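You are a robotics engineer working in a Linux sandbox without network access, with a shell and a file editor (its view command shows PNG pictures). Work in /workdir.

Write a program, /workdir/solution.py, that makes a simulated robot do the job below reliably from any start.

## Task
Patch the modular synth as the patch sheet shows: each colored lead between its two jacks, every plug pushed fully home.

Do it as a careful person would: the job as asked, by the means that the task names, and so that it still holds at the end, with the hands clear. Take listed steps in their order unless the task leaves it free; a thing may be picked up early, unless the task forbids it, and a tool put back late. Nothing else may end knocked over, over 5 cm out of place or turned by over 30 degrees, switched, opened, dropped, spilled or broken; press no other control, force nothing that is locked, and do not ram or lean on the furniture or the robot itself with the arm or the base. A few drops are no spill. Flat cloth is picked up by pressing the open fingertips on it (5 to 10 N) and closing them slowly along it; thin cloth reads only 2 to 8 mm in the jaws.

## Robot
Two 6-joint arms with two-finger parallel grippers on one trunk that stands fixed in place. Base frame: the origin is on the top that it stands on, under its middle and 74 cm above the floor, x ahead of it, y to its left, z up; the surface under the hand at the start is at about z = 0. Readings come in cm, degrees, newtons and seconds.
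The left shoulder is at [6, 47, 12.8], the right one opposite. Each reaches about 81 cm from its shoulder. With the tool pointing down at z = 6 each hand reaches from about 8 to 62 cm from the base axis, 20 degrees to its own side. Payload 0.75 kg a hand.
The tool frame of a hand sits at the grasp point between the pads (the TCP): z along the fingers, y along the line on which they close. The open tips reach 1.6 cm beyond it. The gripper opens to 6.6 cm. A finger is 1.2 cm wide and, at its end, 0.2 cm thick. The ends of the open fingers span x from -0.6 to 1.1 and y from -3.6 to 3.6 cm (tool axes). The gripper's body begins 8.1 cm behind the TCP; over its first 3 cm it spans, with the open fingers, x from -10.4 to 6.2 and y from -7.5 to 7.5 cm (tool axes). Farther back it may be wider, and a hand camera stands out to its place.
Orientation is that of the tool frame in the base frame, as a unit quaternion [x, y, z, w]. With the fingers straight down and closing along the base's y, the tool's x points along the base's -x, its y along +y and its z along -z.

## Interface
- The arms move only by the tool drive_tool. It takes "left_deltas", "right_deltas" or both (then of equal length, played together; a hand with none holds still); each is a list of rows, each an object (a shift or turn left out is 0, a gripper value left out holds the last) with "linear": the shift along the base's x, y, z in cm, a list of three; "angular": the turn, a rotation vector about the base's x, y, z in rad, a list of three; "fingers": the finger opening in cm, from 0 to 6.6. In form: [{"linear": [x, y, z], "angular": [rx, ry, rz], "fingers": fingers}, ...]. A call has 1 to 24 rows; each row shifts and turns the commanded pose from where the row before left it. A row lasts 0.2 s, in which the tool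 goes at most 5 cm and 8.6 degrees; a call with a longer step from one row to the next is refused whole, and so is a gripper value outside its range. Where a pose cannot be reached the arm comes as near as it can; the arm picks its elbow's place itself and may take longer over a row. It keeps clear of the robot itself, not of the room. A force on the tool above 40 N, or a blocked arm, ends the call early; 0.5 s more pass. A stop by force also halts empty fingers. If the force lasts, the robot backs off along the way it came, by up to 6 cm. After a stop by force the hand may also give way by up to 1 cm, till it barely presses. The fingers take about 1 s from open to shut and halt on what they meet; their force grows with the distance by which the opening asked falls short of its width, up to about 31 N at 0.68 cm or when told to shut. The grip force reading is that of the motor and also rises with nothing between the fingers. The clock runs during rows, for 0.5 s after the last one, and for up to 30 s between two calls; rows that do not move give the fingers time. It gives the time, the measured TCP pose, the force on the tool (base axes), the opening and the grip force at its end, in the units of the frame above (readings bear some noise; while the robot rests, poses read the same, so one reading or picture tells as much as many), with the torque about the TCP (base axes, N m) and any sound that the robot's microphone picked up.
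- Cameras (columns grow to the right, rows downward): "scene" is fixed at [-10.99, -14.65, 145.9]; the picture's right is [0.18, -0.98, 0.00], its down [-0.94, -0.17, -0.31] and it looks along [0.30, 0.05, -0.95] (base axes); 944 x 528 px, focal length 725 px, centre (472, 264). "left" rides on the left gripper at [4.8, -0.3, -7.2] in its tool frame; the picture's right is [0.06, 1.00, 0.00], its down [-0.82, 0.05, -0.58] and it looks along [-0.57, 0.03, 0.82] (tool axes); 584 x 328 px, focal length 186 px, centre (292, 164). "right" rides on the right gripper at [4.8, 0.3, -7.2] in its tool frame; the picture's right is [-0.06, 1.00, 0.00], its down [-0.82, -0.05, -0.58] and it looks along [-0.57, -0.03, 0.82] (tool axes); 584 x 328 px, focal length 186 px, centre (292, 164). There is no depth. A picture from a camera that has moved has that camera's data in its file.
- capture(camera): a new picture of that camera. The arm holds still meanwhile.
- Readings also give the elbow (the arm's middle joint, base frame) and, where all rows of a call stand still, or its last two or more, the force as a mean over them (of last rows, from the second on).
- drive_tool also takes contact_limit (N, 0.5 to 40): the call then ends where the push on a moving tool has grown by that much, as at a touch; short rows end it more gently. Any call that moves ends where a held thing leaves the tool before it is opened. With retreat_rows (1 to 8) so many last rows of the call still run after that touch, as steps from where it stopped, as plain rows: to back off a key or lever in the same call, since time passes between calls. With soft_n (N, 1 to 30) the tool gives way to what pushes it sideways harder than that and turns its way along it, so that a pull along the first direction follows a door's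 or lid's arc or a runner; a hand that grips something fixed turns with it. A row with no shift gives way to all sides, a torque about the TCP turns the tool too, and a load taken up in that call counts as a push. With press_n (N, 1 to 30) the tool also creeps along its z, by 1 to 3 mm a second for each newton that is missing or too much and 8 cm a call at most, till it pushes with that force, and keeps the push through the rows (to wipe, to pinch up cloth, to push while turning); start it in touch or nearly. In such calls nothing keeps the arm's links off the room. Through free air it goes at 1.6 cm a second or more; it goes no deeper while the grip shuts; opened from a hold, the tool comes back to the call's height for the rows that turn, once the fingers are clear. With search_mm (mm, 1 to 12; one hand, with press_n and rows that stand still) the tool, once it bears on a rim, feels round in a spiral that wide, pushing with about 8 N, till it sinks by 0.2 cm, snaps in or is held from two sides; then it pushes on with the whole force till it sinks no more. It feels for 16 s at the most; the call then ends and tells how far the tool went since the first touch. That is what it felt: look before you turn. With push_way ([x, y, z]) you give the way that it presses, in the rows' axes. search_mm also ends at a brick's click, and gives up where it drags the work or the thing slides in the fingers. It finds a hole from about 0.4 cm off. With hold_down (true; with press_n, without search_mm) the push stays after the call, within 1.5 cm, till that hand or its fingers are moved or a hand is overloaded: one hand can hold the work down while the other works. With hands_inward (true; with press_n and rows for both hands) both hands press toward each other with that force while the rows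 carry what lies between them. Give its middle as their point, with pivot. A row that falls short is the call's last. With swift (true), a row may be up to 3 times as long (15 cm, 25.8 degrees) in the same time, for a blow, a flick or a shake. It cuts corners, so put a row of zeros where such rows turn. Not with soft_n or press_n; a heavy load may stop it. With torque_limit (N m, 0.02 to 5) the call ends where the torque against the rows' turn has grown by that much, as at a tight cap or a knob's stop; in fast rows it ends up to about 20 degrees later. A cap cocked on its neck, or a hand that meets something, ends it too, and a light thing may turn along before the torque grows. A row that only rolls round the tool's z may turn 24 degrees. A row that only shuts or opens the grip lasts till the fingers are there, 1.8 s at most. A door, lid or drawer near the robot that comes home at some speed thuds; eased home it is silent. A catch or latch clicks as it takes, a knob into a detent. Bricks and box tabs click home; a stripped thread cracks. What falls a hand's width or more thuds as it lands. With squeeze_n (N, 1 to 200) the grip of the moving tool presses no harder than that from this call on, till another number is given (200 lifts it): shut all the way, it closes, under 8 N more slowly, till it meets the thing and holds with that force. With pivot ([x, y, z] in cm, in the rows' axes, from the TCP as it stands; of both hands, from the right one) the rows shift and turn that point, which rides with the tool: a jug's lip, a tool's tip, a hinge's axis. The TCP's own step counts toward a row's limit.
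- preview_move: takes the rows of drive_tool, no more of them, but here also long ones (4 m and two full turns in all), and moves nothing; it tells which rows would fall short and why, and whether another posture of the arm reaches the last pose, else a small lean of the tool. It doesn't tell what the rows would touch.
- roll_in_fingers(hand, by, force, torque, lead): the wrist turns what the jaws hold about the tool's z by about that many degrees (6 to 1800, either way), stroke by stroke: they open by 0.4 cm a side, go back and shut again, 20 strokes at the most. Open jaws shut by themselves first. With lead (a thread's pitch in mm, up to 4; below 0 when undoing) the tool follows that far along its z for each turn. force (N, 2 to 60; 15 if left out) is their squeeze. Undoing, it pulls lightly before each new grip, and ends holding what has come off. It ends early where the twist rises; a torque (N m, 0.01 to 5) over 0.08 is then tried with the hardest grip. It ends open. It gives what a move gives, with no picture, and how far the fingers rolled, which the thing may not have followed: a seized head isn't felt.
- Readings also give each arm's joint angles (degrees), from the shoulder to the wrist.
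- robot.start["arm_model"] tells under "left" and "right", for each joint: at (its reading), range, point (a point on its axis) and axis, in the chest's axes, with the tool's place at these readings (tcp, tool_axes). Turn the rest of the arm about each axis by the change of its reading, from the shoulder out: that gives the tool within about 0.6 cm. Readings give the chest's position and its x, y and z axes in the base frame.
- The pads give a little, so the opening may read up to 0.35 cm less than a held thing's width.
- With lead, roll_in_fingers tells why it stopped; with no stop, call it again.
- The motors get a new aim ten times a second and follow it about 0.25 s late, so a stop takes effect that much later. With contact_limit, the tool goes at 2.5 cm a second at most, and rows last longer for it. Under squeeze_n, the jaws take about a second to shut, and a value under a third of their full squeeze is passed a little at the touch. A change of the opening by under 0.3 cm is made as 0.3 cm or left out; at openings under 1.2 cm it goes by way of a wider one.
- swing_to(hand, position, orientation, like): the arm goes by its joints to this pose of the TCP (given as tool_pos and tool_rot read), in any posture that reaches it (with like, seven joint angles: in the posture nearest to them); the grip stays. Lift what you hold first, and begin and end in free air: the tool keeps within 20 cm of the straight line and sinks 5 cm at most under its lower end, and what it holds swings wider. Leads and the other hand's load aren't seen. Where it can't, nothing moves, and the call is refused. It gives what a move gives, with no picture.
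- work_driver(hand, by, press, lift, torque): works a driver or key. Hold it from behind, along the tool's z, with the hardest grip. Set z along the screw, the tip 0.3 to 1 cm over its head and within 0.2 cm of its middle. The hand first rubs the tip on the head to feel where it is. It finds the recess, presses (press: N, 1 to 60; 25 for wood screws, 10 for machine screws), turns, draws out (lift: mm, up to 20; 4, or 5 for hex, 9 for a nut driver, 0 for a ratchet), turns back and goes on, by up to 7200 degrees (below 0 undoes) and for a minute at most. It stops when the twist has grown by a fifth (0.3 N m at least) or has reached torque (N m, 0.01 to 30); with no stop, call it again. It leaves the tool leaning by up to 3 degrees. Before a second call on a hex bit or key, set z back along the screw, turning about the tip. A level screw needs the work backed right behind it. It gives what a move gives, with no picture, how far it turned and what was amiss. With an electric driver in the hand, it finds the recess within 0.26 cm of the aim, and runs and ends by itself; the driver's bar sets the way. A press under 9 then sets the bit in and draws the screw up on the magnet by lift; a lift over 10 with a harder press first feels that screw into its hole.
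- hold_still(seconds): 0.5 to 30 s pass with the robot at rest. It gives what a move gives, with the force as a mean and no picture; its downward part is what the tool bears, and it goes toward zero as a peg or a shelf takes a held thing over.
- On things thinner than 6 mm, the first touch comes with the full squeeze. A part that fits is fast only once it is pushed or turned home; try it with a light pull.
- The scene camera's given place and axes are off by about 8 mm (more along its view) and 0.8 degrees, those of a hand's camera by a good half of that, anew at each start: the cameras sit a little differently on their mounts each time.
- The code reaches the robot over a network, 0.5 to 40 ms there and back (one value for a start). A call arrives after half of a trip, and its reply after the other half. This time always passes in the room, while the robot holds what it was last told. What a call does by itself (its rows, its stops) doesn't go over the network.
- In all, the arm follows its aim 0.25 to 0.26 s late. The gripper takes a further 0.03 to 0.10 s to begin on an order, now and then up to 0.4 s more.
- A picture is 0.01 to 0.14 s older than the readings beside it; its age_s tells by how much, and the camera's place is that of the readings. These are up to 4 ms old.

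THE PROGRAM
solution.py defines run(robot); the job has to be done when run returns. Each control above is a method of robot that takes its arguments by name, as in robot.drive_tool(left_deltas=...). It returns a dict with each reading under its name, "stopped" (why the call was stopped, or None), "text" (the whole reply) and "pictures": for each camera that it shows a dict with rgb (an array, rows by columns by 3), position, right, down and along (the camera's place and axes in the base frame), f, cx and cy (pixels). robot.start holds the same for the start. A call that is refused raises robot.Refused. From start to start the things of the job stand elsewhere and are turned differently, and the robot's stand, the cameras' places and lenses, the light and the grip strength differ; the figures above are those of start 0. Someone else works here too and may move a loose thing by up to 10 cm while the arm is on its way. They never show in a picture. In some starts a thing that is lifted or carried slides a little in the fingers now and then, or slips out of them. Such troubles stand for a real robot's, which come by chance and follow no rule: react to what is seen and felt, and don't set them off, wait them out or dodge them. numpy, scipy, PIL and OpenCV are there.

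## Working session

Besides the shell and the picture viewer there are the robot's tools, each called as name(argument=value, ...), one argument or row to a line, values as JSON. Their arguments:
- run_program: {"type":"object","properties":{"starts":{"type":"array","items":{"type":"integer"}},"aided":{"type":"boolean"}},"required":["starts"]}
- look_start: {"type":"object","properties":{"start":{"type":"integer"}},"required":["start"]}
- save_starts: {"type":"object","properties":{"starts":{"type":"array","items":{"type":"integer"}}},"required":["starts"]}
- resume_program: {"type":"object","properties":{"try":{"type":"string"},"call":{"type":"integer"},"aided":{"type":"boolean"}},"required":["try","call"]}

Start 0 reads:
time: 0.0
left_tool_pos: [33.25, 11.86, 23.6]
left_tool_rot: [0.003, 1.0, 0.009, -0.007]
left_wrist_force: [-0.3, -0.9, 0.9]
left_wrist_torque: [-0.01, 0.03, -0.03]
left_width: 6.6
left_gripper_force: 0.0
left_joint angles: [52.2, 18.6, 0.0, 63.2, 0.0, 99.4, 51.9]
left_elbow: [15.3, 34.98, 39.3]
right_tool_pos: [31.67, -15.52, 23.65]
right_tool_rot: [-0.004, 1.0, -0.008, -0.008]
right_wrist_force: [0.4, -0.1, 0.4]
right_wrist_torque: [-0.01, -0.03, -0.01]
right_width: 6.6
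right_gripper_force: 0.1
right_joint angles: [50.8, 10.2, 0.0, 75.3, 0.1, 95.8, 50.3]
right_elbow: [13.09, -38.31, 41.3]
chest position: [0.01, 0.02, 12.8]
chest axes: [[1.0, 0.0, 0.0], [0.0, 1.0, 0.0], [0.0, 0.0, 1.0]]
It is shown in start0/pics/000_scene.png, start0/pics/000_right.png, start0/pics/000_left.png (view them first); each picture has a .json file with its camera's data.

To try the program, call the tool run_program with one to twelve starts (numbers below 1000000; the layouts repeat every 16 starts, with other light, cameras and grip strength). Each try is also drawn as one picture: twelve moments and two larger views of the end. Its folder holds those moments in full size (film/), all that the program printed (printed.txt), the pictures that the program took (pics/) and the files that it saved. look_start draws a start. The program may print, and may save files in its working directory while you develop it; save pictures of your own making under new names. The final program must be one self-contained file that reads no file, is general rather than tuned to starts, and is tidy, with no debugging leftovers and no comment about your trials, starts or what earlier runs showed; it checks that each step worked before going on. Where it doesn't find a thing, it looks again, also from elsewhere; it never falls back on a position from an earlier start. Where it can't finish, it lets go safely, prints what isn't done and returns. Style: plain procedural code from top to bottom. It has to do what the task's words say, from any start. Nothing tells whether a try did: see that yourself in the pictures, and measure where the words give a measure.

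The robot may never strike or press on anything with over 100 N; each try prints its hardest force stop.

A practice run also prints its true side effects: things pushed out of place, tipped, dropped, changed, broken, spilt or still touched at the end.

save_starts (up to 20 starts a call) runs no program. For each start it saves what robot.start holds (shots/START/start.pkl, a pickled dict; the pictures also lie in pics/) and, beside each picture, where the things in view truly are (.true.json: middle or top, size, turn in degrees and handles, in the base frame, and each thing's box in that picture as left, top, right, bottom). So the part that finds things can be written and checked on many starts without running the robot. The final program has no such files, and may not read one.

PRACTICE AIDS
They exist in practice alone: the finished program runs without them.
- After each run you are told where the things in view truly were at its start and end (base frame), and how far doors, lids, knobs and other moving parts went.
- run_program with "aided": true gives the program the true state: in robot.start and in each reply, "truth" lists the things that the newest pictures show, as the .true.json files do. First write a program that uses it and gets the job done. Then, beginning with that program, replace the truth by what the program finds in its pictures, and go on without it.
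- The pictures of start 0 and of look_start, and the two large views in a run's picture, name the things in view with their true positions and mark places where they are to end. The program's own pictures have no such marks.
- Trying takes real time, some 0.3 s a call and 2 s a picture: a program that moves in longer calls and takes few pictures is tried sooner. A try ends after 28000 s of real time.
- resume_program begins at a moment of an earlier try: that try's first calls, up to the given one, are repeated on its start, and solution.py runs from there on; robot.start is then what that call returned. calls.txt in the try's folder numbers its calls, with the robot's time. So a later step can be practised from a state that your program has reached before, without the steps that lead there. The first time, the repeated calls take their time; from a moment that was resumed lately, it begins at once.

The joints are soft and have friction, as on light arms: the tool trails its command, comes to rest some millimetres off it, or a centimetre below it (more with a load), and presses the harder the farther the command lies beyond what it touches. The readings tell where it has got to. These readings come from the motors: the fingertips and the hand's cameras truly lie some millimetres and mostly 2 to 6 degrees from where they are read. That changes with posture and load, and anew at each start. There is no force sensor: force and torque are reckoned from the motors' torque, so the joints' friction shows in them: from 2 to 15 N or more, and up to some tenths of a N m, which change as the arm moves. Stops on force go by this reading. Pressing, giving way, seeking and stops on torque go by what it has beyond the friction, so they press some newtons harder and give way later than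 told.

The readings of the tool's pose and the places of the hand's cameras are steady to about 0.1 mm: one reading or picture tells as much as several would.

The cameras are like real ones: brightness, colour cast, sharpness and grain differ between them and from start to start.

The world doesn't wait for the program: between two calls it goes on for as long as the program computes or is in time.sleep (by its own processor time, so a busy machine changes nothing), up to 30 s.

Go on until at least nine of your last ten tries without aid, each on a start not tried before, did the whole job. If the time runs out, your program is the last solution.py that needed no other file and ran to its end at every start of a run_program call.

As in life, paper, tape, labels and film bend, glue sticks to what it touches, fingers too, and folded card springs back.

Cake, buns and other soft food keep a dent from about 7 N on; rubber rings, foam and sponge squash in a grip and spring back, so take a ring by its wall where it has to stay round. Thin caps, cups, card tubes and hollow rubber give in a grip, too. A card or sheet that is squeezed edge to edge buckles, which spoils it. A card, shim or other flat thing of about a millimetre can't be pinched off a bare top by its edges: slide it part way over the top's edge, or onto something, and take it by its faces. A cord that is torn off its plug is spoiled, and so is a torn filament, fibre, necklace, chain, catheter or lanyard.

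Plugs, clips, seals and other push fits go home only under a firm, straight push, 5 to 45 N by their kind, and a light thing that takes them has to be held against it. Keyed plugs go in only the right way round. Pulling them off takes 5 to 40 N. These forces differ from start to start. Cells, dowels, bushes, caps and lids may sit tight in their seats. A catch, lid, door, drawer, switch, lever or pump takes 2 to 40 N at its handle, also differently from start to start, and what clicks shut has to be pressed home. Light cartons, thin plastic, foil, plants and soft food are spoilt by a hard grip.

```bash
cd /workdir; ls -laR . | head -50; cat start0/pics/*.json; nproc; free -g; python3 -c "import cv2, scipy, numpy; print(cv2.__version__, scipy.__version__, numpy.__version__)"
```

```text
.:
total 16
drwxr-xr-x  4 agent agent 4096 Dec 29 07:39 .
drwxr-xr-x 22 root  root  4096 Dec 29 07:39 ..
drwxr-xr-x  2 agent agent 4096 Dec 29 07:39 pics
drwxr-xr-x  3 agent agent 4096 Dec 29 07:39 start0

./pics:
total 8
drwxr-xr-x 2 agent agent 4096 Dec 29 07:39 .
drwxr-xr-x 4 agent agent 4096 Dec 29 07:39 ..

./start0:
total 12
drwxr-xr-x 3 agent agent 4096 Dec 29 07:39 .
drwxr-xr-x 4 agent agent 4096 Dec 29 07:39 ..
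drwxr-xr-x 2 agent agent 4096 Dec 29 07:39 pics

./start0/pics:
total 1432
drwxr-xr-x 2 agent agent   4096 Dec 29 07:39 .
drwxr-xr-x 3 agent agent   4096 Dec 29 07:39 ..
-rw-r--r-- 1 agent agent    194 Jan  1  1970 000_left.json
-rw-r--r-- 1 agent agent 299600 Jan  1  1970 000_left.png
-rw-r--r-- 1 agent agent    197 Jan  1  1970 000_right.json
-rw-r--r-- 1 agent agent 312255 Jan  1  1970 000_right.png
-rw-r--r-- 1 agent agent    197 Jan  1  1970 000_scene.json
-rw-r--r-- 1 agent agent 825814 Jan  1  1970 000_scene.png
{"position": [28.57, 11.47, 30.81], "right": [-0.0547, 0.9983, 0.0186], "down": [0.8244, 0.0346, 0.5649], "along": [0.5633, 0.0462, -0.825], "f": 186.4, "cx": 292.0, "cy": 164.0, "age_s": 0.016}{"position": [27.02, -15.11, 30.85], "right": [0.0527, 0.9985, -0.0163], "down": [0.8254, -0.0345, 0.5634], "along": [0.5621, -0.0432, -0.826], "f": 186.4, "cx": 292.0, "cy": 164.0, "age_s": 0.019}{"position": [-10.99, -14.65, 145.9], "right": [0.1771, -0.9842, 0.0], "down": [-0.9368, -0.1686, -0.3064], "along": [0.3016, 0.0543, -0.9519], "f": 725.3, "cx": 472.0, "cy": 264.0, "age_s": 0.106}2
               total        used        free      shared  buff/cache   available
Mem:               3           0           3           0           0           3
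Swap:              0           0           0
4.12.0 1.16.1 2.3.5
```

View /workdir/start0/pics/000_scene.png

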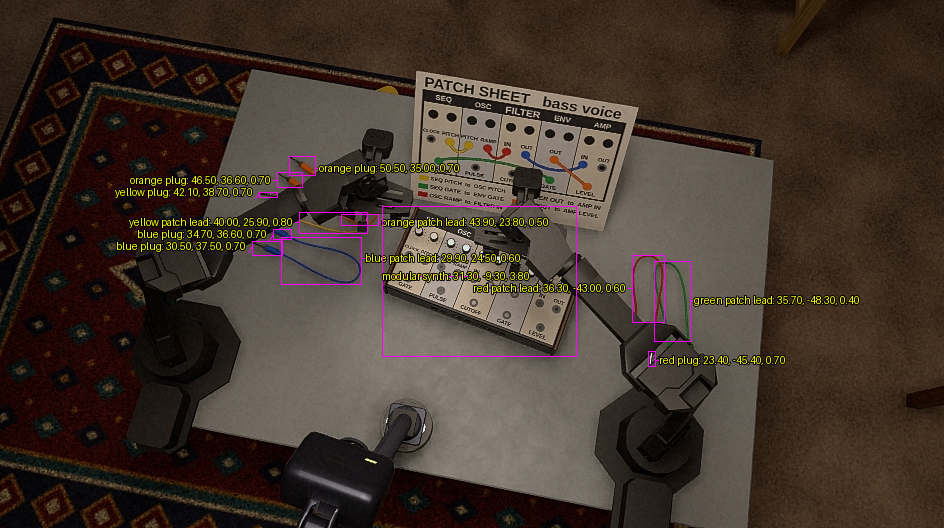

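View /workdir/start0/pics/000_right.png

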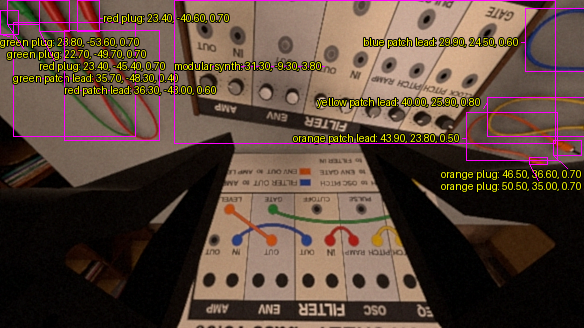

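View /workdir/start0/pics/000_left.png

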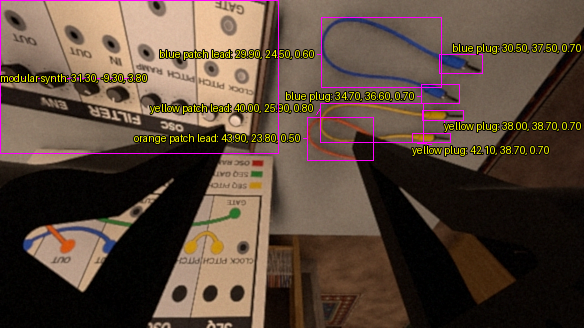

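save_starts(
  starts=[0,1,2,3,4,5,6,7,8,9,10,11,12,13,14,15],
)

```text
shots/0: start.pkl, pics/000_scene.true.json, pics/000_right.true.json, pics/000_left.true.json
shots/1: start.pkl, pics/000_scene.true.json, pics/000_right.true.json, pics/000_left.true.json
shots/2: start.pkl, pics/000_scene.true.json, pics/000_right.true.json, pics/000_left.true.json
shots/3: start.pkl, pics/000_scene.true.json, pics/000_right.true.json, pics/000_left.true.json
shots/4: start.pkl, pics/000_scene.true.json, pics/000_right.true.json, pics/000_left.true.json
shots/5: start.pkl, pics/000_scene.true.json, pics/000_right.true.json, pics/000_left.true.json
shots/6: start.pkl, pics/000_scene.true.json, pics/000_right.true.json, pics/000_left.true.json
shots/7: start.pkl, pics/000_scene.true.json, pics/000_right.true.json, pics/000_left.true.json
shots/8: start.pkl, pics/000_scene.true.json, pics/000_right.true.json, pics/000_left.true.json
shots/9: start.pkl, pics/000_scene.true.json, pics/000_right.true.json, pics/000_left.true.json
shots/10: start.pkl, pics/000_scene.true.json, pics/000_right.true.json, pics/000_left.true.json
shots/11: start.pkl, pics/000_scene.true.json, pics/000_right.true.json, pics/000_left.true.json
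shots/12: start.pkl, pics/000_scene.true.json, pics/000_right.true.json, pics/000_left.true.json
shots/13: start.pkl, pics/000_scene.true.json, pics/000_right.true.json, pics/000_left.true.json
shots/14: start.pkl, pics/000_scene.true.json, pics/000_right.true.json, pics/000_left.true.json
shots/15: start.pkl, pics/000_scene.true.json, pics/000_right.true.json, pics/000_left.true.json
```

look_start(
  start=1,
)

```text
time: 0.0
left_tool_pos: [34.06, 9.08, 23.53]
left_tool_rot: [0.004, 1.0, 0.01, -0.007]
left_wrist_force: [0.2, -0.2, -0.7]
left_wrist_torque: [0.02, 0.01, -0.02]
left_width: 6.61
left_gripper_force: 0.1
left_joint angles: [53.5, 25.5, 0.0, 52.6, 0.0, 103.3, 53.1]
left_elbow: [16.89, 32.3, 37.29]
right_tool_pos: [31.78, -15.17, 25.68]
right_tool_rot: [-0.003, 1.0, -0.007, -0.006]
right_wrist_force: [-0.3, 0.5, -0.1]
right_wrist_torque: [-0.01, 0.03, 0.0]
right_width: 6.61
right_gripper_force: 0.0
right_joint angles: [51.0, 11.3, 0.0, 70.0, 0.0, 99.9, 50.6]
right_elbow: [13.4, -37.9, 41.09]
chest position: [-0.0, 0.03, 12.81]
chest axes: [[1.0, 0.0, 0.0], [0.0, 1.0, 0.0], [0.0, 0.0, 1.0]]
pictures: runs/002_start1/pics/000_scene.png, runs/002_start1/pics/000_right.png, runs/002_start1/pics/000_left.png
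```

```bash
cd /workdir; ls -R shots/0; cat shots/0/pics/000_scene.true.json; echo; cat shots/0/pics/000_right.true.json; python3 -c "
import pickle
s=pickle.load(open('shots/0/start.pkl','rb'))
for k,v in s.items():
    if k=='pictures':
        for c,p in v.items(): print(c,{a:(b if a!='rgb' else b.shape) for a,b in p.items()})
    else: print(k, v)
"
```

```text
shots/0:
pics
start.pkl

shots/0/pics:
000_left.json
000_left.png
000_left.true.json
000_right.json
000_right.png
000_right.true.json
000_scene.json
000_scene.png
000_scene.true.json
{"time_s": 0.0, "things": [{"name": "yellow patch lead", "centre": [40.0, 25.9, 0.8], "corners": [[42.0, 34.8, 0.7], [38.0, 34.8, 0.7], [38.2, 18.7, 0.4], [41.8, 18.5, 1.0]], "top_z": 1.2, "box": [299, 212, 367, 233]}, {"name": "yellow plug", "centre": [38.0, 38.7, 0.7], "size": [1.4, 1.4, 6.2], "yaw": -180.0, "tilt": 90, "foot_top_z": [-0.3, 1.7]}, {"name": "yellow plug", "centre": [42.1, 38.7, 0.7], "size": [1.4, 1.4, 6.2], "yaw": 179.0, "tilt": 90, "foot_top_z": [-0.3, 1.7], "box": [259, 192, 277, 197]}, {"name": "green patch lead", "centre": [35.7, -48.3, 0.4], "corners": [[42.1, -44.4, 0.4], [26.5, -48.7, 0.7], [27.5, -52.6, 0.7], [43.2, -47.8, 0.2]], "top_z": 0.7, "box": [654, 261, 690, 341]}, {"name": "green plug", "centre": [23.8, -53.6, 0.7], "size": [1.4, 1.4, 6.2], "yaw": -75.0, "tilt": 90, "foot_top_z": [-0.2, 1.5]}, {"name": "green plug", "centre": [22.7, -49.7, 0.7], "size": [1.4, 1.4, 6.2], "yaw": -74.0, "tilt": 90, "foot_top_z": [-0.2, 1.5]}, {"name": "red patch lead", "centre": [36.3, -43.0, 0.6], "corners": [[43.3, -40.7, 0.3], [27.3, -41.2, 0.7], [27.3, -45.3, 0.7], [43.5, -44.4, 0.7]], "top_z": 1.0, "box": [632, 255, 664, 322]}, {"name": "red plug", "centre": [23.4, -45.4, 0.7], "size": [1.4, 1.4, 6.2], "yaw":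 -90.0, "tilt": 90, "foot_top_z": [-0.3, 1.7], "box": [648, 351, 655, 366]}, {"name": "red plug", "centre": [23.4, -40.6, 0.7], "size": [1.4, 1.4, 6.2], "yaw": -99.0, "tilt": 90, "foot_top_z": [-0.2, 1.5]}, {"name": "blue patch lead", "centre": [29.9, 24.5, 0.6], "corners": [[29.7, 33.7, 0.7], [27.0, 17.5, 0.2], [30.5, 17.0, 0.5], [33.6, 32.9, 0.7]], "top_z": 0.8, "box": [281, 237, 361, 284]}, {"name": "blue plug", "centre": [30.5, 37.5, 0.7], "size": [1.4, 1.4, 6.2], "yaw": 168.0, "tilt": 90, "foot_top_z": [-0.3, 1.7], "box": [252, 241, 282, 255]}, {"name": "blue plug", "centre": [34.7, 36.6, 0.7], "size": [1.4, 1.4, 6.2], "yaw": 164.0, "tilt": 90, "foot_top_z": [-0.3, 1.7], "box": [273, 229, 291, 239]}, {"name": "orange patch lead", "centre": [43.9, 23.8, 0.5], "corners": [[45.0, 32.9, 0.7], [39.8, 17.7, 0.2], [43.6, 16.4, 0.4], [48.9, 31.5, 0.7]], "top_z": 0.7, "box": [341, 214, 378, 225]}, {"name": "orange plug", "centre": [46.5, 36.6, 0.7], "size": [1.4, 1.4, 6.2], "yaw": 158.0, "tilt": 90, "foot_top_z": [-0.3, 1.7], "box": [277, 172, 302, 187]}, {"name": "orange plug", "centre": [50.5, 35.0, 0.7], "size": [1.4, 1.4, 6.2], "yaw": 155.0, "tilt": 90, "foot_top_z": [-0.3, 1.7], "box": [289, 156, 315, 175]}, {"name": "modular synth", "centre": [31.3, -9.3, 3.8], "size": [37.0, 18.4, 7.6], "yaw": -100.0, "tilt": 0, "foot_top_z": [0.0, 7.6], "box": [382, 206, 576, 356]}]}
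{"time_s": 0.0, "things": [{"name": "yellow patch lead", "centre": [40.0, 25.9, 0.8], "corners": [[42.0, 34.8, 0.7], [38.0, 34.8, 0.7], [38.2, 18.7, 0.4], [41.8, 18.5, 1.0]], "top_z": 1.2, "box": [487, 97, 584, 136]}, {"name": "yellow plug", "centre": [38.0, 38.7, 0.7], "size": [1.4, 1.4, 6.2], "yaw": -180.0, "tilt": 90, "foot_top_z": [-0.3, 1.7]}, {"name": "yellow plug", "centre": [42.1, 38.7, 0.7], "size": [1.4, 1.4, 6.2], "yaw": 179.0, "tilt": 90, "foot_top_z": [-0.3, 1.7]}, {"name": "green patch lead", "centre": [35.7, -48.3, 0.4], "corners": [[42.1, -44.4, 0.4], [26.5, -48.7, 0.7], [27.5, -52.6, 0.7], [43.2, -47.8, 0.2]], "top_z": 0.7, "box": [13, 22, 135, 136]}, {"name": "green plug", "centre": [23.8, -53.6, 0.7], "size": [1.4, 1.4, 6.2], "yaw": -75.0, "tilt": 90, "foot_top_z": [-0.2, 1.5], "box": [0, 10, 18, 34]}, {"name": "green plug", "centre": [22.7, -49.7, 0.7], "size": [1.4, 1.4, 6.2], "yaw": -74.0, "tilt": 90, "foot_top_z": [-0.2, 1.5], "box": [7, 0, 39, 24]}, {"name": "red patch lead", "centre": [36.3, -43.0, 0.6], "corners": [[43.3, -40.7, 0.3], [27.3, -41.2, 0.7], [27.3, -45.3, 0.7], [43.5, -44.4, 0.7]], "top_z": 1.0, "box": [64, 30, 159, 140]}, {"name": "red plug", "centre": [23.4, -45.4, 0.7], "size": [1.4, 1.4, 6.2], "yaw": -90.0, "tilt": 90, "foot_top_z": [-0.3, 1.7], "box": [39, 0, 69, 31]}, {"name": "red plug", "centre": [23.4, -40.6, 0.7], "size": [1.4, 1.4, 6.2], "yaw": -99.0, "tilt": 90, "foot_top_z": [-0.2, 1.5], "box": [77, 0, 99, 31]}, {"name": "blue patch lead", "centre": [29.9, 24.5, 0.6], "corners": [[29.7, 33.7, 0.7], [27.0, 17.5, 0.2], [30.5, 17.0, 0.5], [33.6, 32.9, 0.7]], "top_z": 0.8, "box": [525, 8, 584, 71]}, {"name": "blue plug", "centre": [30.5, 37.5, 0.7], "size": [1.4, 1.4, 6.2], "yaw": 168.0, "tilt": 90, "foot_top_z": [-0.3, 1.7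]}, {"name": "blue plug", "centre": [34.7, 36.6, 0.7], "size": [1.4, 1.4, 6.2], "yaw": 164.0, "tilt": 90, "foot_top_z": [-0.3, 1.7]}, {"name": "orange patch lead", "centre": [43.9, 23.8, 0.5], "corners": [[45.0, 32.9, 0.7], [39.8, 17.7, 0.2], [43.6, 16.4, 0.4], [48.9, 31.5, 0.7]], "top_z": 0.7, "box": [466, 112, 557, 160]}, {"name": "orange plug", "centre": [46.5, 36.6, 0.7], "size": [1.4, 1.4, 6.2], "yaw": 158.0, "tilt": 90, "foot_top_z": [-0.3, 1.7], "box": [553, 140, 581, 155]}, {"name": "orange plug", "centre": [50.5, 35.0, 0.7], "size": [1.4, 1.4, 6.2], "yaw": 155.0, "tilt": 90, "foot_top_z": [-0.3, 1.7], "box": [529, 157, 547, 164]}, {"name": "modular synth", "centre": [31.3, -9.3, 3.8], "size": [37.0, 18.4, 7.6], "yaw": -100.0, "tilt": 0, "foot_top_z": [0.0, 7.6], "box": [174, 0, 555, 143]}]}stopped None
text time: 0.0
left_tool_pos: [33.25, 11.86, 23.6]
left_tool_rot: [0.003, 1.0, 0.009, -0.007]
left_wrist_force: [-0.3, -0.9, 0.9]
left_wrist_torque: [-0.01, 0.03, -0.03]
left_width: 6.6
left_gripper_force: 0.0
left_joint angles: [52.2, 18.6, 0.0, 63.2, 0.0, 99.4, 51.9]
left_elbow: [15.3, 34.98, 39.3]
right_tool_pos: [31.67, -15.52, 23.65]
right_tool_rot: [-0.004, 1.0, -0.008, -0.008]
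right_wrist_force: [0.4, -0.1, 0.4]
right_wrist_torque: [-0.01, -0.03, -0.01]
right_width: 6.6
right_gripper_force: 0.1
right_joint angles: [50.8, 10.2, 0.0, 75.3, 0.1, 95.8, 50.3]
right_elbow: [13.09, -38.31, 41.3]
chest position: [0.01, 0.02, 12.8]
chest axes: [[1.0, 0.0, 0.0], [0.0, 1.0, 0.0], [0.0, 0.0, 1.0]]
time 0.0
left_tool_pos [33.25, 11.86, 23.6]
left_tool_rot [0.003, 1.0, 0.009, -0.007]
left_wrist_force [-0.3, -0.9, 0.9]
left_wrist_torque [-0.01, 0.03, -0.03]
left_width 6.6
left_gripper_force 0.0
left_joint angles [52.2, 18.6, 0.0, 63.2, 0.0, 99.4, 51.9]
left_elbow [15.3, 34.98, 39.3]
right_tool_pos [31.67, -15.52, 23.65]
right_tool_rot [-0.004, 1.0, -0.008, -0.008]
right_wrist_force [0.4, -0.1, 0.4]
right_wrist_torque [-0.01, -0.03, -0.01]
right_width 6.6
right_gripper_force 0.1
right_joint angles [50.8, 10.2, 0.0, 75.3, 0.1, 95.8, 50.3]
right_elbow [13.09, -38.31, 41.3]
chest position [0.01, 0.02, 12.8]
chest axes [[1.0, 0.0, 0.0], [0.0, 1.0, 0.0], [0.0, 0.0, 1.0]]
scene {'position': array([-10.99, -14.65, 145.9 ]), 'right': array([ 0.1771, -0.9842,  0.    ]), 'down': array([-0.9368, -0.1686, -0.3064]), 'along': array([ 0.3016,  0.0543, -0.9519]), 'f': 725.3, 'cx': 472.0, 'cy': 264.0, 'age_s': 0.106, 'rgb': (528, 944, 3)}
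right {'position': array([ 27.02, -15.11,  30.85]), 'right': array([ 0.0527,  0.9985, -0.0163]), 'down': array([ 0.8254, -0.0345,  0.5634]), 'along': array([ 0.5621, -0.0432, -0.826 ]), 'f': 186.4, 'cx': 292.0, 'cy': 164.0, 'age_s': 0.019, 'rgb': (328, 584, 3)}
left {'position': array([28.57, 11.47, 30.81]), 'right': array([-0.0547,  0.9983,  0.0186]), 'down': array([0.8244, 0.0346, 0.5649]), 'along': array([ 0.5633,  0.0462, -0.825 ]), 'f': 186.4, 'cx': 292.0, 'cy': 164.0, 'age_s': 0.016, 'rgb': (328, 584, 3)}
arm_model {'left': {'at': [52.21, 18.65, 0.0, 63.21, 0.04, 99.44, 51.89], 'range': [[-175.0, 175.0], [-104.0, 70.0], [0.0, 0.0], [2.0, 178.0], [-175.0, 175.0], [-105.0, 126.0], [-175.0, 175.0]], 'point': [[6.0, 47.0, -4.8], [6.0, 47.0, 0.0], [6.0, 47.0, 0.0], [15.34, 34.96, 26.52], [27.47, 19.32, 29.36], [33.53, 11.49, 30.78], [33.39, 11.68, 20.3]], 'axis': [[0.0, 0.0, -1.0], [0.7902, 0.6128, 0.0], [0.0, 0.0, 0.0], [0.7902, 0.6128, 0.0], [-0.6066, 0.7822, -0.1417], [0.7903, 0.6128, -0.0006], [0.0143, -0.0174, 0.9997]], 'slides': [False, False, False, False, False, False, False], 'tcp': [33.26, 11.84, 10.81], 'tool_axes': [[-0.9999, 0.0047, 0.0136], [0.0049, 0.9998, 0.0174], [-0.0135, 0.0174, -0.9998]]}, 'right': {'at': [50.78, 10.2, 0.0, 75.31, 0.11, 95.78, 50.33], 'range': [[-175.0, 175.0], [-104.0, 70.0], [0.0, 0.0], [2.0, 178.0], [-175.0, 175.0], [-105.0, 126.0], [-175.0, 175.0]], 'point': [[6.0, -47.0, -4.8], [6.0, -47.0, 0.0], [6.0, -47.0, 0.0], [13.07, -38.34, 28.47], [25.67, -22.9, 30.04], [31.98, -15.17, 30.82], [31.81, -15.34, 20.35]], 'axis': [[0.0, 0.0, 1.0], [-0.7747, 0.6324, 0.0], [0.0, 0.0, 0.0], [-0.7747, 0.6324, 0.0], [0.6304, 0.7723, 0.0782], [-0.7748, 0.6322, 0.002], [-0.0158, -0.0162, -0.9997]], 'slides': [False, False, False, False, False, False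, False], 'tcp': [31.67, -15.5, 10.85], 'tool_axes': [[-0.9999, -0.007, 0.0151], [-0.0073, 0.9998, -0.0161], [-0.015, -0.0162, -0.9998]]}}
```

View /workdir/runs/002_start1/pics/000_scene.png

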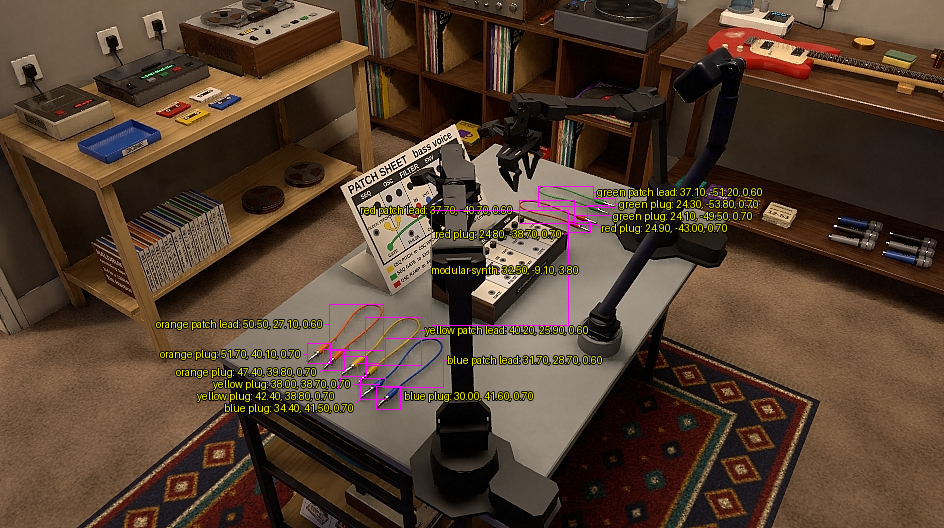

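```bash
cd /workdir; mkdir -p v; cat > mont.py <<'E'
import cv2, numpy as np, sys
def mont(files, out, cols=2, scale=1.0, labels=None):
    ims=[cv2.imread(f) if isinstance(f,str) else f for f in files]
    ims=[cv2.resize(i,None,fx=scale,fy=scale,interpolation=cv2.INTER_AREA if scale<1 else cv2.INTER_CUBIC) for i in ims]
    h=max(i.shape[0] for i in ims); w=max(i.shape[1] for i in ims)
    rows=(len(ims)+cols-1)//cols
    M=np.zeros((h*rows,w*cols,3),np.uint8)
    for k,i in enumerate(ims):
        i=i.copy()
        lab=labels[k] if labels else (files[k].split('/')[-1] if isinstance(files[k],str) else str(k))
        cv2.putText(i,lab,(4,14),cv2.FONT_HERSHEY_SIMPLEX,0.45,(0,255,255),1)
        M[(k//cols)*h:(k//cols)*h+i.shape[0],(k%cols)*w:(k%cols)*w+i.shape[1]]=i
    cv2.imwrite(out,M)
if __name__=='__main__':
    mont(sys.argv[4:],sys.argv[1],int(sys.argv[2]),float(sys.argv[3]))
E
python3 -c "
from mont import mont
for g in range(4):
    mont([f'shots/{i}/pics/000_scene.png' for i in range(4*g,4*g+4)],f'v/scenes{g}.png',2,1.0,[str(i) for i in range(4*g,4*g+4)])
"
python3 - <<'E'
import json,pickle
for i in range(16):
    s=pickle.load(open(f'shots/{i}/start.pkl','rb'))
    T={}
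    for c in ['scene','left','right']:
        for t in json.load(open(f'shots/{i}/pics/000_{c}.true.json'))['things']:
            T[(t['name'],tuple(t['centre']))]=t
    p=s['pictures']['scene']
    print(i,'cam',p['position'],p['f'],p['rgb'].shape,'hand f',s['pictures']['left']['f'],s['pictures']['right']['f'],s['pictures']['left']['rgb'].shape, s['left_tool_pos'],s['right_tool_pos'])
    for t in T.values():
        if 'synth' in t['name']: print('   ',t['name'],t['centre'],t['size'],t['yaw'])
    for col in ['yellow','green','red','blue','orange','purple','white','black']:
        l=[(t['centre'][:2],t['yaw']) for t in T.values() if t['name']==col+' plug']
        if l: print('     ',col,l)
    o=[t['name'] for t in T.values() if not any(w in t['name'] for w in ['plug','lead','synth'])]
    if o: print(o)
E
```

```text
0 cam [-10.99 -14.65 145.9 ] 725.3 (528, 944, 3) hand f 186.4 186.4 (328, 584, 3) [33.25, 11.86, 23.6] [31.67, -15.52, 23.65]
    modular synth [31.3, -9.3, 3.8] [37.0, 18.4, 7.6] -100.0
      yellow [([38.0, 38.7], -180.0), ([42.1, 38.7], 179.0)]
      green [([23.8, -53.6], -75.0), ([22.7, -49.7], -74.0)]
      red [([23.4, -45.4], -90.0), ([23.4, -40.6], -99.0)]
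      blue [([30.5, 37.5], 168.0), ([34.7, 36.6], 164.0)]
      orange [([46.5, 36.6], 158.0), ([50.5, 35.0], 155.0)]
1 cam [-43.97 118.59 119.52] 725.3 (528, 944, 3) hand f 186.4 186.4 (328, 584, 3) [34.06, 9.08, 23.53] [31.78, -15.17, 25.68]
    modular synth [32.5, -9.1, 3.8] [37.0, 18.4, 7.6] -90.0
      yellow [([38.0, 38.7], 180.0), ([42.4, 38.8], 175.0)]
      green [([24.3, -53.8], -88.0), ([24.1, -49.5], -92.0)]
      red [([24.9, -43.0], -89.0), ([24.8, -38.7], -94.0)]
      blue [([30.0, 41.6], 178.0), ([34.4, 41.5], 174.0)]
      orange [([47.4, 39.8], -176.0), ([51.7, 40.1], 180.0)]
2 cam [ -7.45 -15.63 118.72] 725.3 (528, 944, 3) hand f 186.4 186.4 (328, 584, 3) [32.4, 14.1, 23.62] [32.52, -13.68, 27.78]
    modular synth [31.7, -10.1, 3.8] [37.0, 18.4, 7.6] -88.0
      yellow [([37.8, 38.7], -180.0), ([41.9, 38.7], -180.0)]
      green [([23.3, -53.2], -103.0), ([24.2, -49.0], -107.0)]
      red [([24.4, -40.0], -88.0), ([24.2, -35.6], -92.0)]
      blue [([21.6, 41.3], 143.0), ([25.1, 38.7], 139.0)]
      orange [([47.3, 41.4], 157.0), ([51.2, 39.8], 155.0)]
3 cam [  0.81   7.56 113.09] 725.3 (528, 944, 3) hand f 186.4 186.4 (328, 584, 3) [39.43, 40.46, 27.21] [28.74, -0.73, 23.45]
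    modular synth [33.5, 8.1, 3.8] [37.0, 18.4, 7.6] -86.0
      yellow [([37.8, 53.7], 180.0), ([41.9, 53.7], 178.0)]
      green [([23.8, -38.0], -97.0), ([24.3, -33.7], -101.0)]
      red [([25.3, -26.9], -99.0), ([25.9, -22.6], -103.0)]
      blue [([27.8, 54.0], -177.0), ([32.1, 54.2], 179.0)]
      orange [([46.2, 52.6], 147.0), ([49.8, 50.4], 148.0)]
4 cam [-51.57 108.13  50.89] 725.3 (528, 944, 3) hand f 186.4 186.4 (328, 584, 3) [34.09, 24.25, 23.73] [28.32, -4.99, 26.6]
    modular synth [30.3, 6.1, 3.8] [37.0, 18.4, 7.6] -94.0
      yellow [([38.0, 48.7], 180.0), ([42.4, 48.8], 176.0)]
      green [([25.6, -44.4], -66.0), ([24.0, -40.7], -67.0)]
      red [([23.4, -35.4], -100.0), ([24.1, -31.4], -100.0)]
      blue [([25.4, 49.6], 177.0), ([29.8, 49.4], 173.0)]
      orange [([47.5, 46.8], 177.0), ([51.8, 46.6], 173.0)]
5 cam [-37.28 104.72 135.78] 725.3 (528, 944, 3) hand f 186.4 186.4 (328, 584, 3) [32.34, 14.26, 23.68] [31.96, -14.84, 23.68]
    modular synth [30.2, -6.3, 3.8] [37.0, 18.4, 7.6] -106.0
      yellow [([38.0, 38.7], 180.0), ([42.2, 38.8], 176.0)]
      green [([24.3, -53.1], -82.0), ([23.7, -49.0], -86.0)]
      red [([23.3, -40.4], -108.0), ([24.6, -36.2], -112.0)]
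      blue [([24.6, 39.0], -160.0), ([28.7, 40.5], -165.0)]
      orange [([47.6, 37.7], 169.0), ([51.8, 37.0], 165.0)]
6 cam [ -2.6  -19.62 118.2 ] 725.3 (528, 944, 3) hand f 186.4 186.4 (328, 584, 3) [27.42, 9.14, 27.42] [30.83, -17.31, 28.11]
    modular synth [31.7, -11.6, 3.8] [37.0, 18.4, 7.6] -101.0
      yellow [([38.0, 38.7], 180.0)]
      green [([23.0, -52.7], -104.0), ([24.0, -48.5], -108.0)]
      red [([25.0, -42.4], -85.0), ([24.6, -38.1], -89.0)]
      blue [([21.0, 41.6], 166.0), ([25.2, 40.6], 161.0)]
      orange [([46.1, 39.4], -169.0), ([50.4, 40.2], -174.0)]
['patch sheet']
7 cam [-11.49  17.97 146.53] 725.3 (528, 944, 3) hand f 186.4 186.4 (328, 584, 3) [28.61, 20.91, 31.0] [34.94, -4.34, 23.48]
    modular synth [29.6, 1.5, 3.8] [37.0, 18.4, 7.6] -81.0
      yellow [([38.0, 48.7], 180.0), ([42.4, 48.8], 176.0)]
      green [([20.8, -43.6], -79.0), ([20.0, -39.4], -83.0)]
      red [([22.5, -29.4], -95.0), ([22.9, -25.1], -99.0)]
      blue [([26.4, 51.2], 174.0), ([30.7, 50.8], 170.0)]
      orange [([46.4, 46.7], 176.0), ([50.8, 46.5], 172.0)]
8 cam [-36.83 -64.13 122.36] 725.3 (528, 944, 3) hand f 186.4 186.4 (328, 584, 3) [31.85, 15.27, 23.66] [32.29, -14.01, 23.64]
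    modular synth [30.5, -6.4, 3.8] [37.0, 18.4, 7.6] -105.0
      yellow [([38.0, 38.7], 180.0), ([42.4, 38.8], 176.0)]
      green [([24.4, -53.3], -85.0), ([24.0, -49.1], -88.0)]
      red [([24.4, -42.0], -105.0), ([25.5, -37.8], -109.0)]
      blue [([27.1, 38.7], -166.0), ([31.4, 39.8], -171.0)]
      orange [([46.6, 40.3], -149.0), ([50.4, 42.6], -154.0)]
9 cam [ -1.56  -5.63 117.34] 725.3 (528, 944, 3) hand f 186.4 186.4 (328, 584, 3) [30.83, 17.35, 23.72] [34.52, -6.7, 23.5]
    modular synth [30.0, -0.4, 3.8] [37.0, 18.4, 7.6] -89.0
      yellow [([38.0, 48.7], 180.0), ([42.4, 48.8], 176.0)]
      green [([21.5, -43.1], -95.0), ([21.8, -38.8], -99.0)]
      red [([22.8, -33.1], -91.0), ([22.8, -28.7], -95.0)]
      blue [([24.0, 49.0], 177.0), ([28.3, 48.8], 173.0)]
      orange [([46.3, 51.1], 178.0), ([50.7, 51.0], 174.0)]
10 cam [-17.46 -23.71 144.64] 725.3 (528, 944, 3) hand f 186.4 186.4 (328, 584, 3) [32.41, 26.47, 23.76] [34.74, -5.68, 23.53]
    modular synth [30.3, 0.7, 3.8] [37.0, 18.4, 7.6] -103.0
      yellow [([38.0, 48.7], 180.0), ([42.4, 48.8], 176.0)]
      green [([23.1, -43.7], -83.0), ([22.5, -39.6], -86.0)]
      red [([23.4, -34.3], -95.0), ([23.7, -30.1], -98.0)]
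      blue [([26.9, 52.2], -175.0), ([31.3, 52.6], -179.0)]
      orange [([47.6, 51.4], -176.0)]
['patch sheet']
11 cam [-14.99  -2.94 150.02] 725.3 (528, 944, 3) hand f 186.4 186.4 (328, 584, 3) [33.03, 12.44, 23.61] [31.47, -15.82, 23.64]
    modular synth [31.4, -5.5, 3.8] [37.0, 18.4, 7.6] -90.0
      yellow [([38.0, 38.7], 180.0), ([42.4, 38.8], 175.0)]
      green [([24.9, -53.1], -88.0), ([24.8, -48.8], -93.0)]
      red [([23.7, -40.1], -82.0), ([23.0, -35.8], -87.0)]
      blue [([19.2, 41.4], 172.0), ([23.5, 40.8], 168.0)]
      orange [([45.5, 37.3], -170.0), ([49.8, 38.1], -174.0)]
12 cam [-16.41 -28.14 145.79] 725.3 (528, 944, 3) hand f 186.4 186.4 (328, 584, 3) [29.63, 19.44, 26.87] [34.5, -6.72, 23.5]
    modular synth [33.6, 0.7, 3.8] [37.0, 18.4, 7.6] -94.0
      yellow [([38.0, 43.7], 180.0), ([42.4, 43.8], 175.0)]
      green [([25.8, -46.9], -90.0), ([25.8, -42.6], -94.0)]
      red [([25.8, -36.0], -86.0), ([25.4, -31.7], -90.0)]
      blue [([27.6, 44.2], 165.0), ([31.7, 43.1], 160.0)]
      orange [([45.6, 45.1], -168.0), ([49.9, 46.0], -173.0)]
13 cam [-11.59  -1.99 150.26] 725.3 (528, 944, 3) hand f 186.4 186.4 (328, 584, 3) [33.47, 11.24, 25.76] [32.64, -13.22, 23.65]
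    modular synth [31.1, -10.4, 3.8] [37.0, 18.4, 7.6] -91.0
      yellow [([38.0, 38.7], 180.0), ([42.1, 38.7], 178.0)]
      green [([24.0, -48.0], -98.0)]
      red [([24.4, -44.3], -86.0), ([24.0, -40.0], -90.0)]
      blue [([27.9, 39.1], 157.0), ([31.9, 37.5], 153.0)]
      orange [([48.7, 41.5], 155.0), ([52.7, 39.7], 151.0)]
['patch sheet']
14 cam [ -13.49 -125.24   59.07] 725.3 (528, 944, 3) hand f 186.4 186.4 (328, 584, 3) [35.27, 22.48, 23.71] [34.02, -8.79, 23.55]
    modular synth [32.8, -3.2, 3.8] [37.0, 18.4, 7.6] -94.0
      yellow [([38.0, 43.7], 180.0), ([42.4, 43.8], 176.0)]
      green [([23.1, -48.3], -106.0), ([24.3, -44.2], -110.0)]
      red [([23.8, -35.1], -81.0), ([23.1, -30.8], -86.0)]
      blue [([24.9, 44.3], -170.0), ([29.2, 45.1], -174.0)]
      orange [([46.7, 45.8], -176.0), ([51.1, 46.1], -180.0)]
15 cam [ -5.85  13.09 113.65] 633.9 (528, 944, 3) hand f 186.4 186.4 (328, 584, 3) [33.68, 10.44, 23.59] [34.61, -23.37, 23.76]
    modular synth [31.5, -11.5, 3.8] [37.0, 18.4, 7.6] -76.0
      yellow [([38.0, 38.7], 180.0), ([42.4, 38.8], 176.0)]
      green [([23.8, -53.0], -91.0), ([24.0, -49.0], -92.0)]
      red [([23.2, -39.9], -120.0), ([25.5, -35.8], -126.0)]
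      blue [([28.5, 39.1], 165.0), ([32.7, 38.0], 160.0)]
      orange [([47.1, 39.8], -175.0), ([51.5, 40.2], -179.0)]
```

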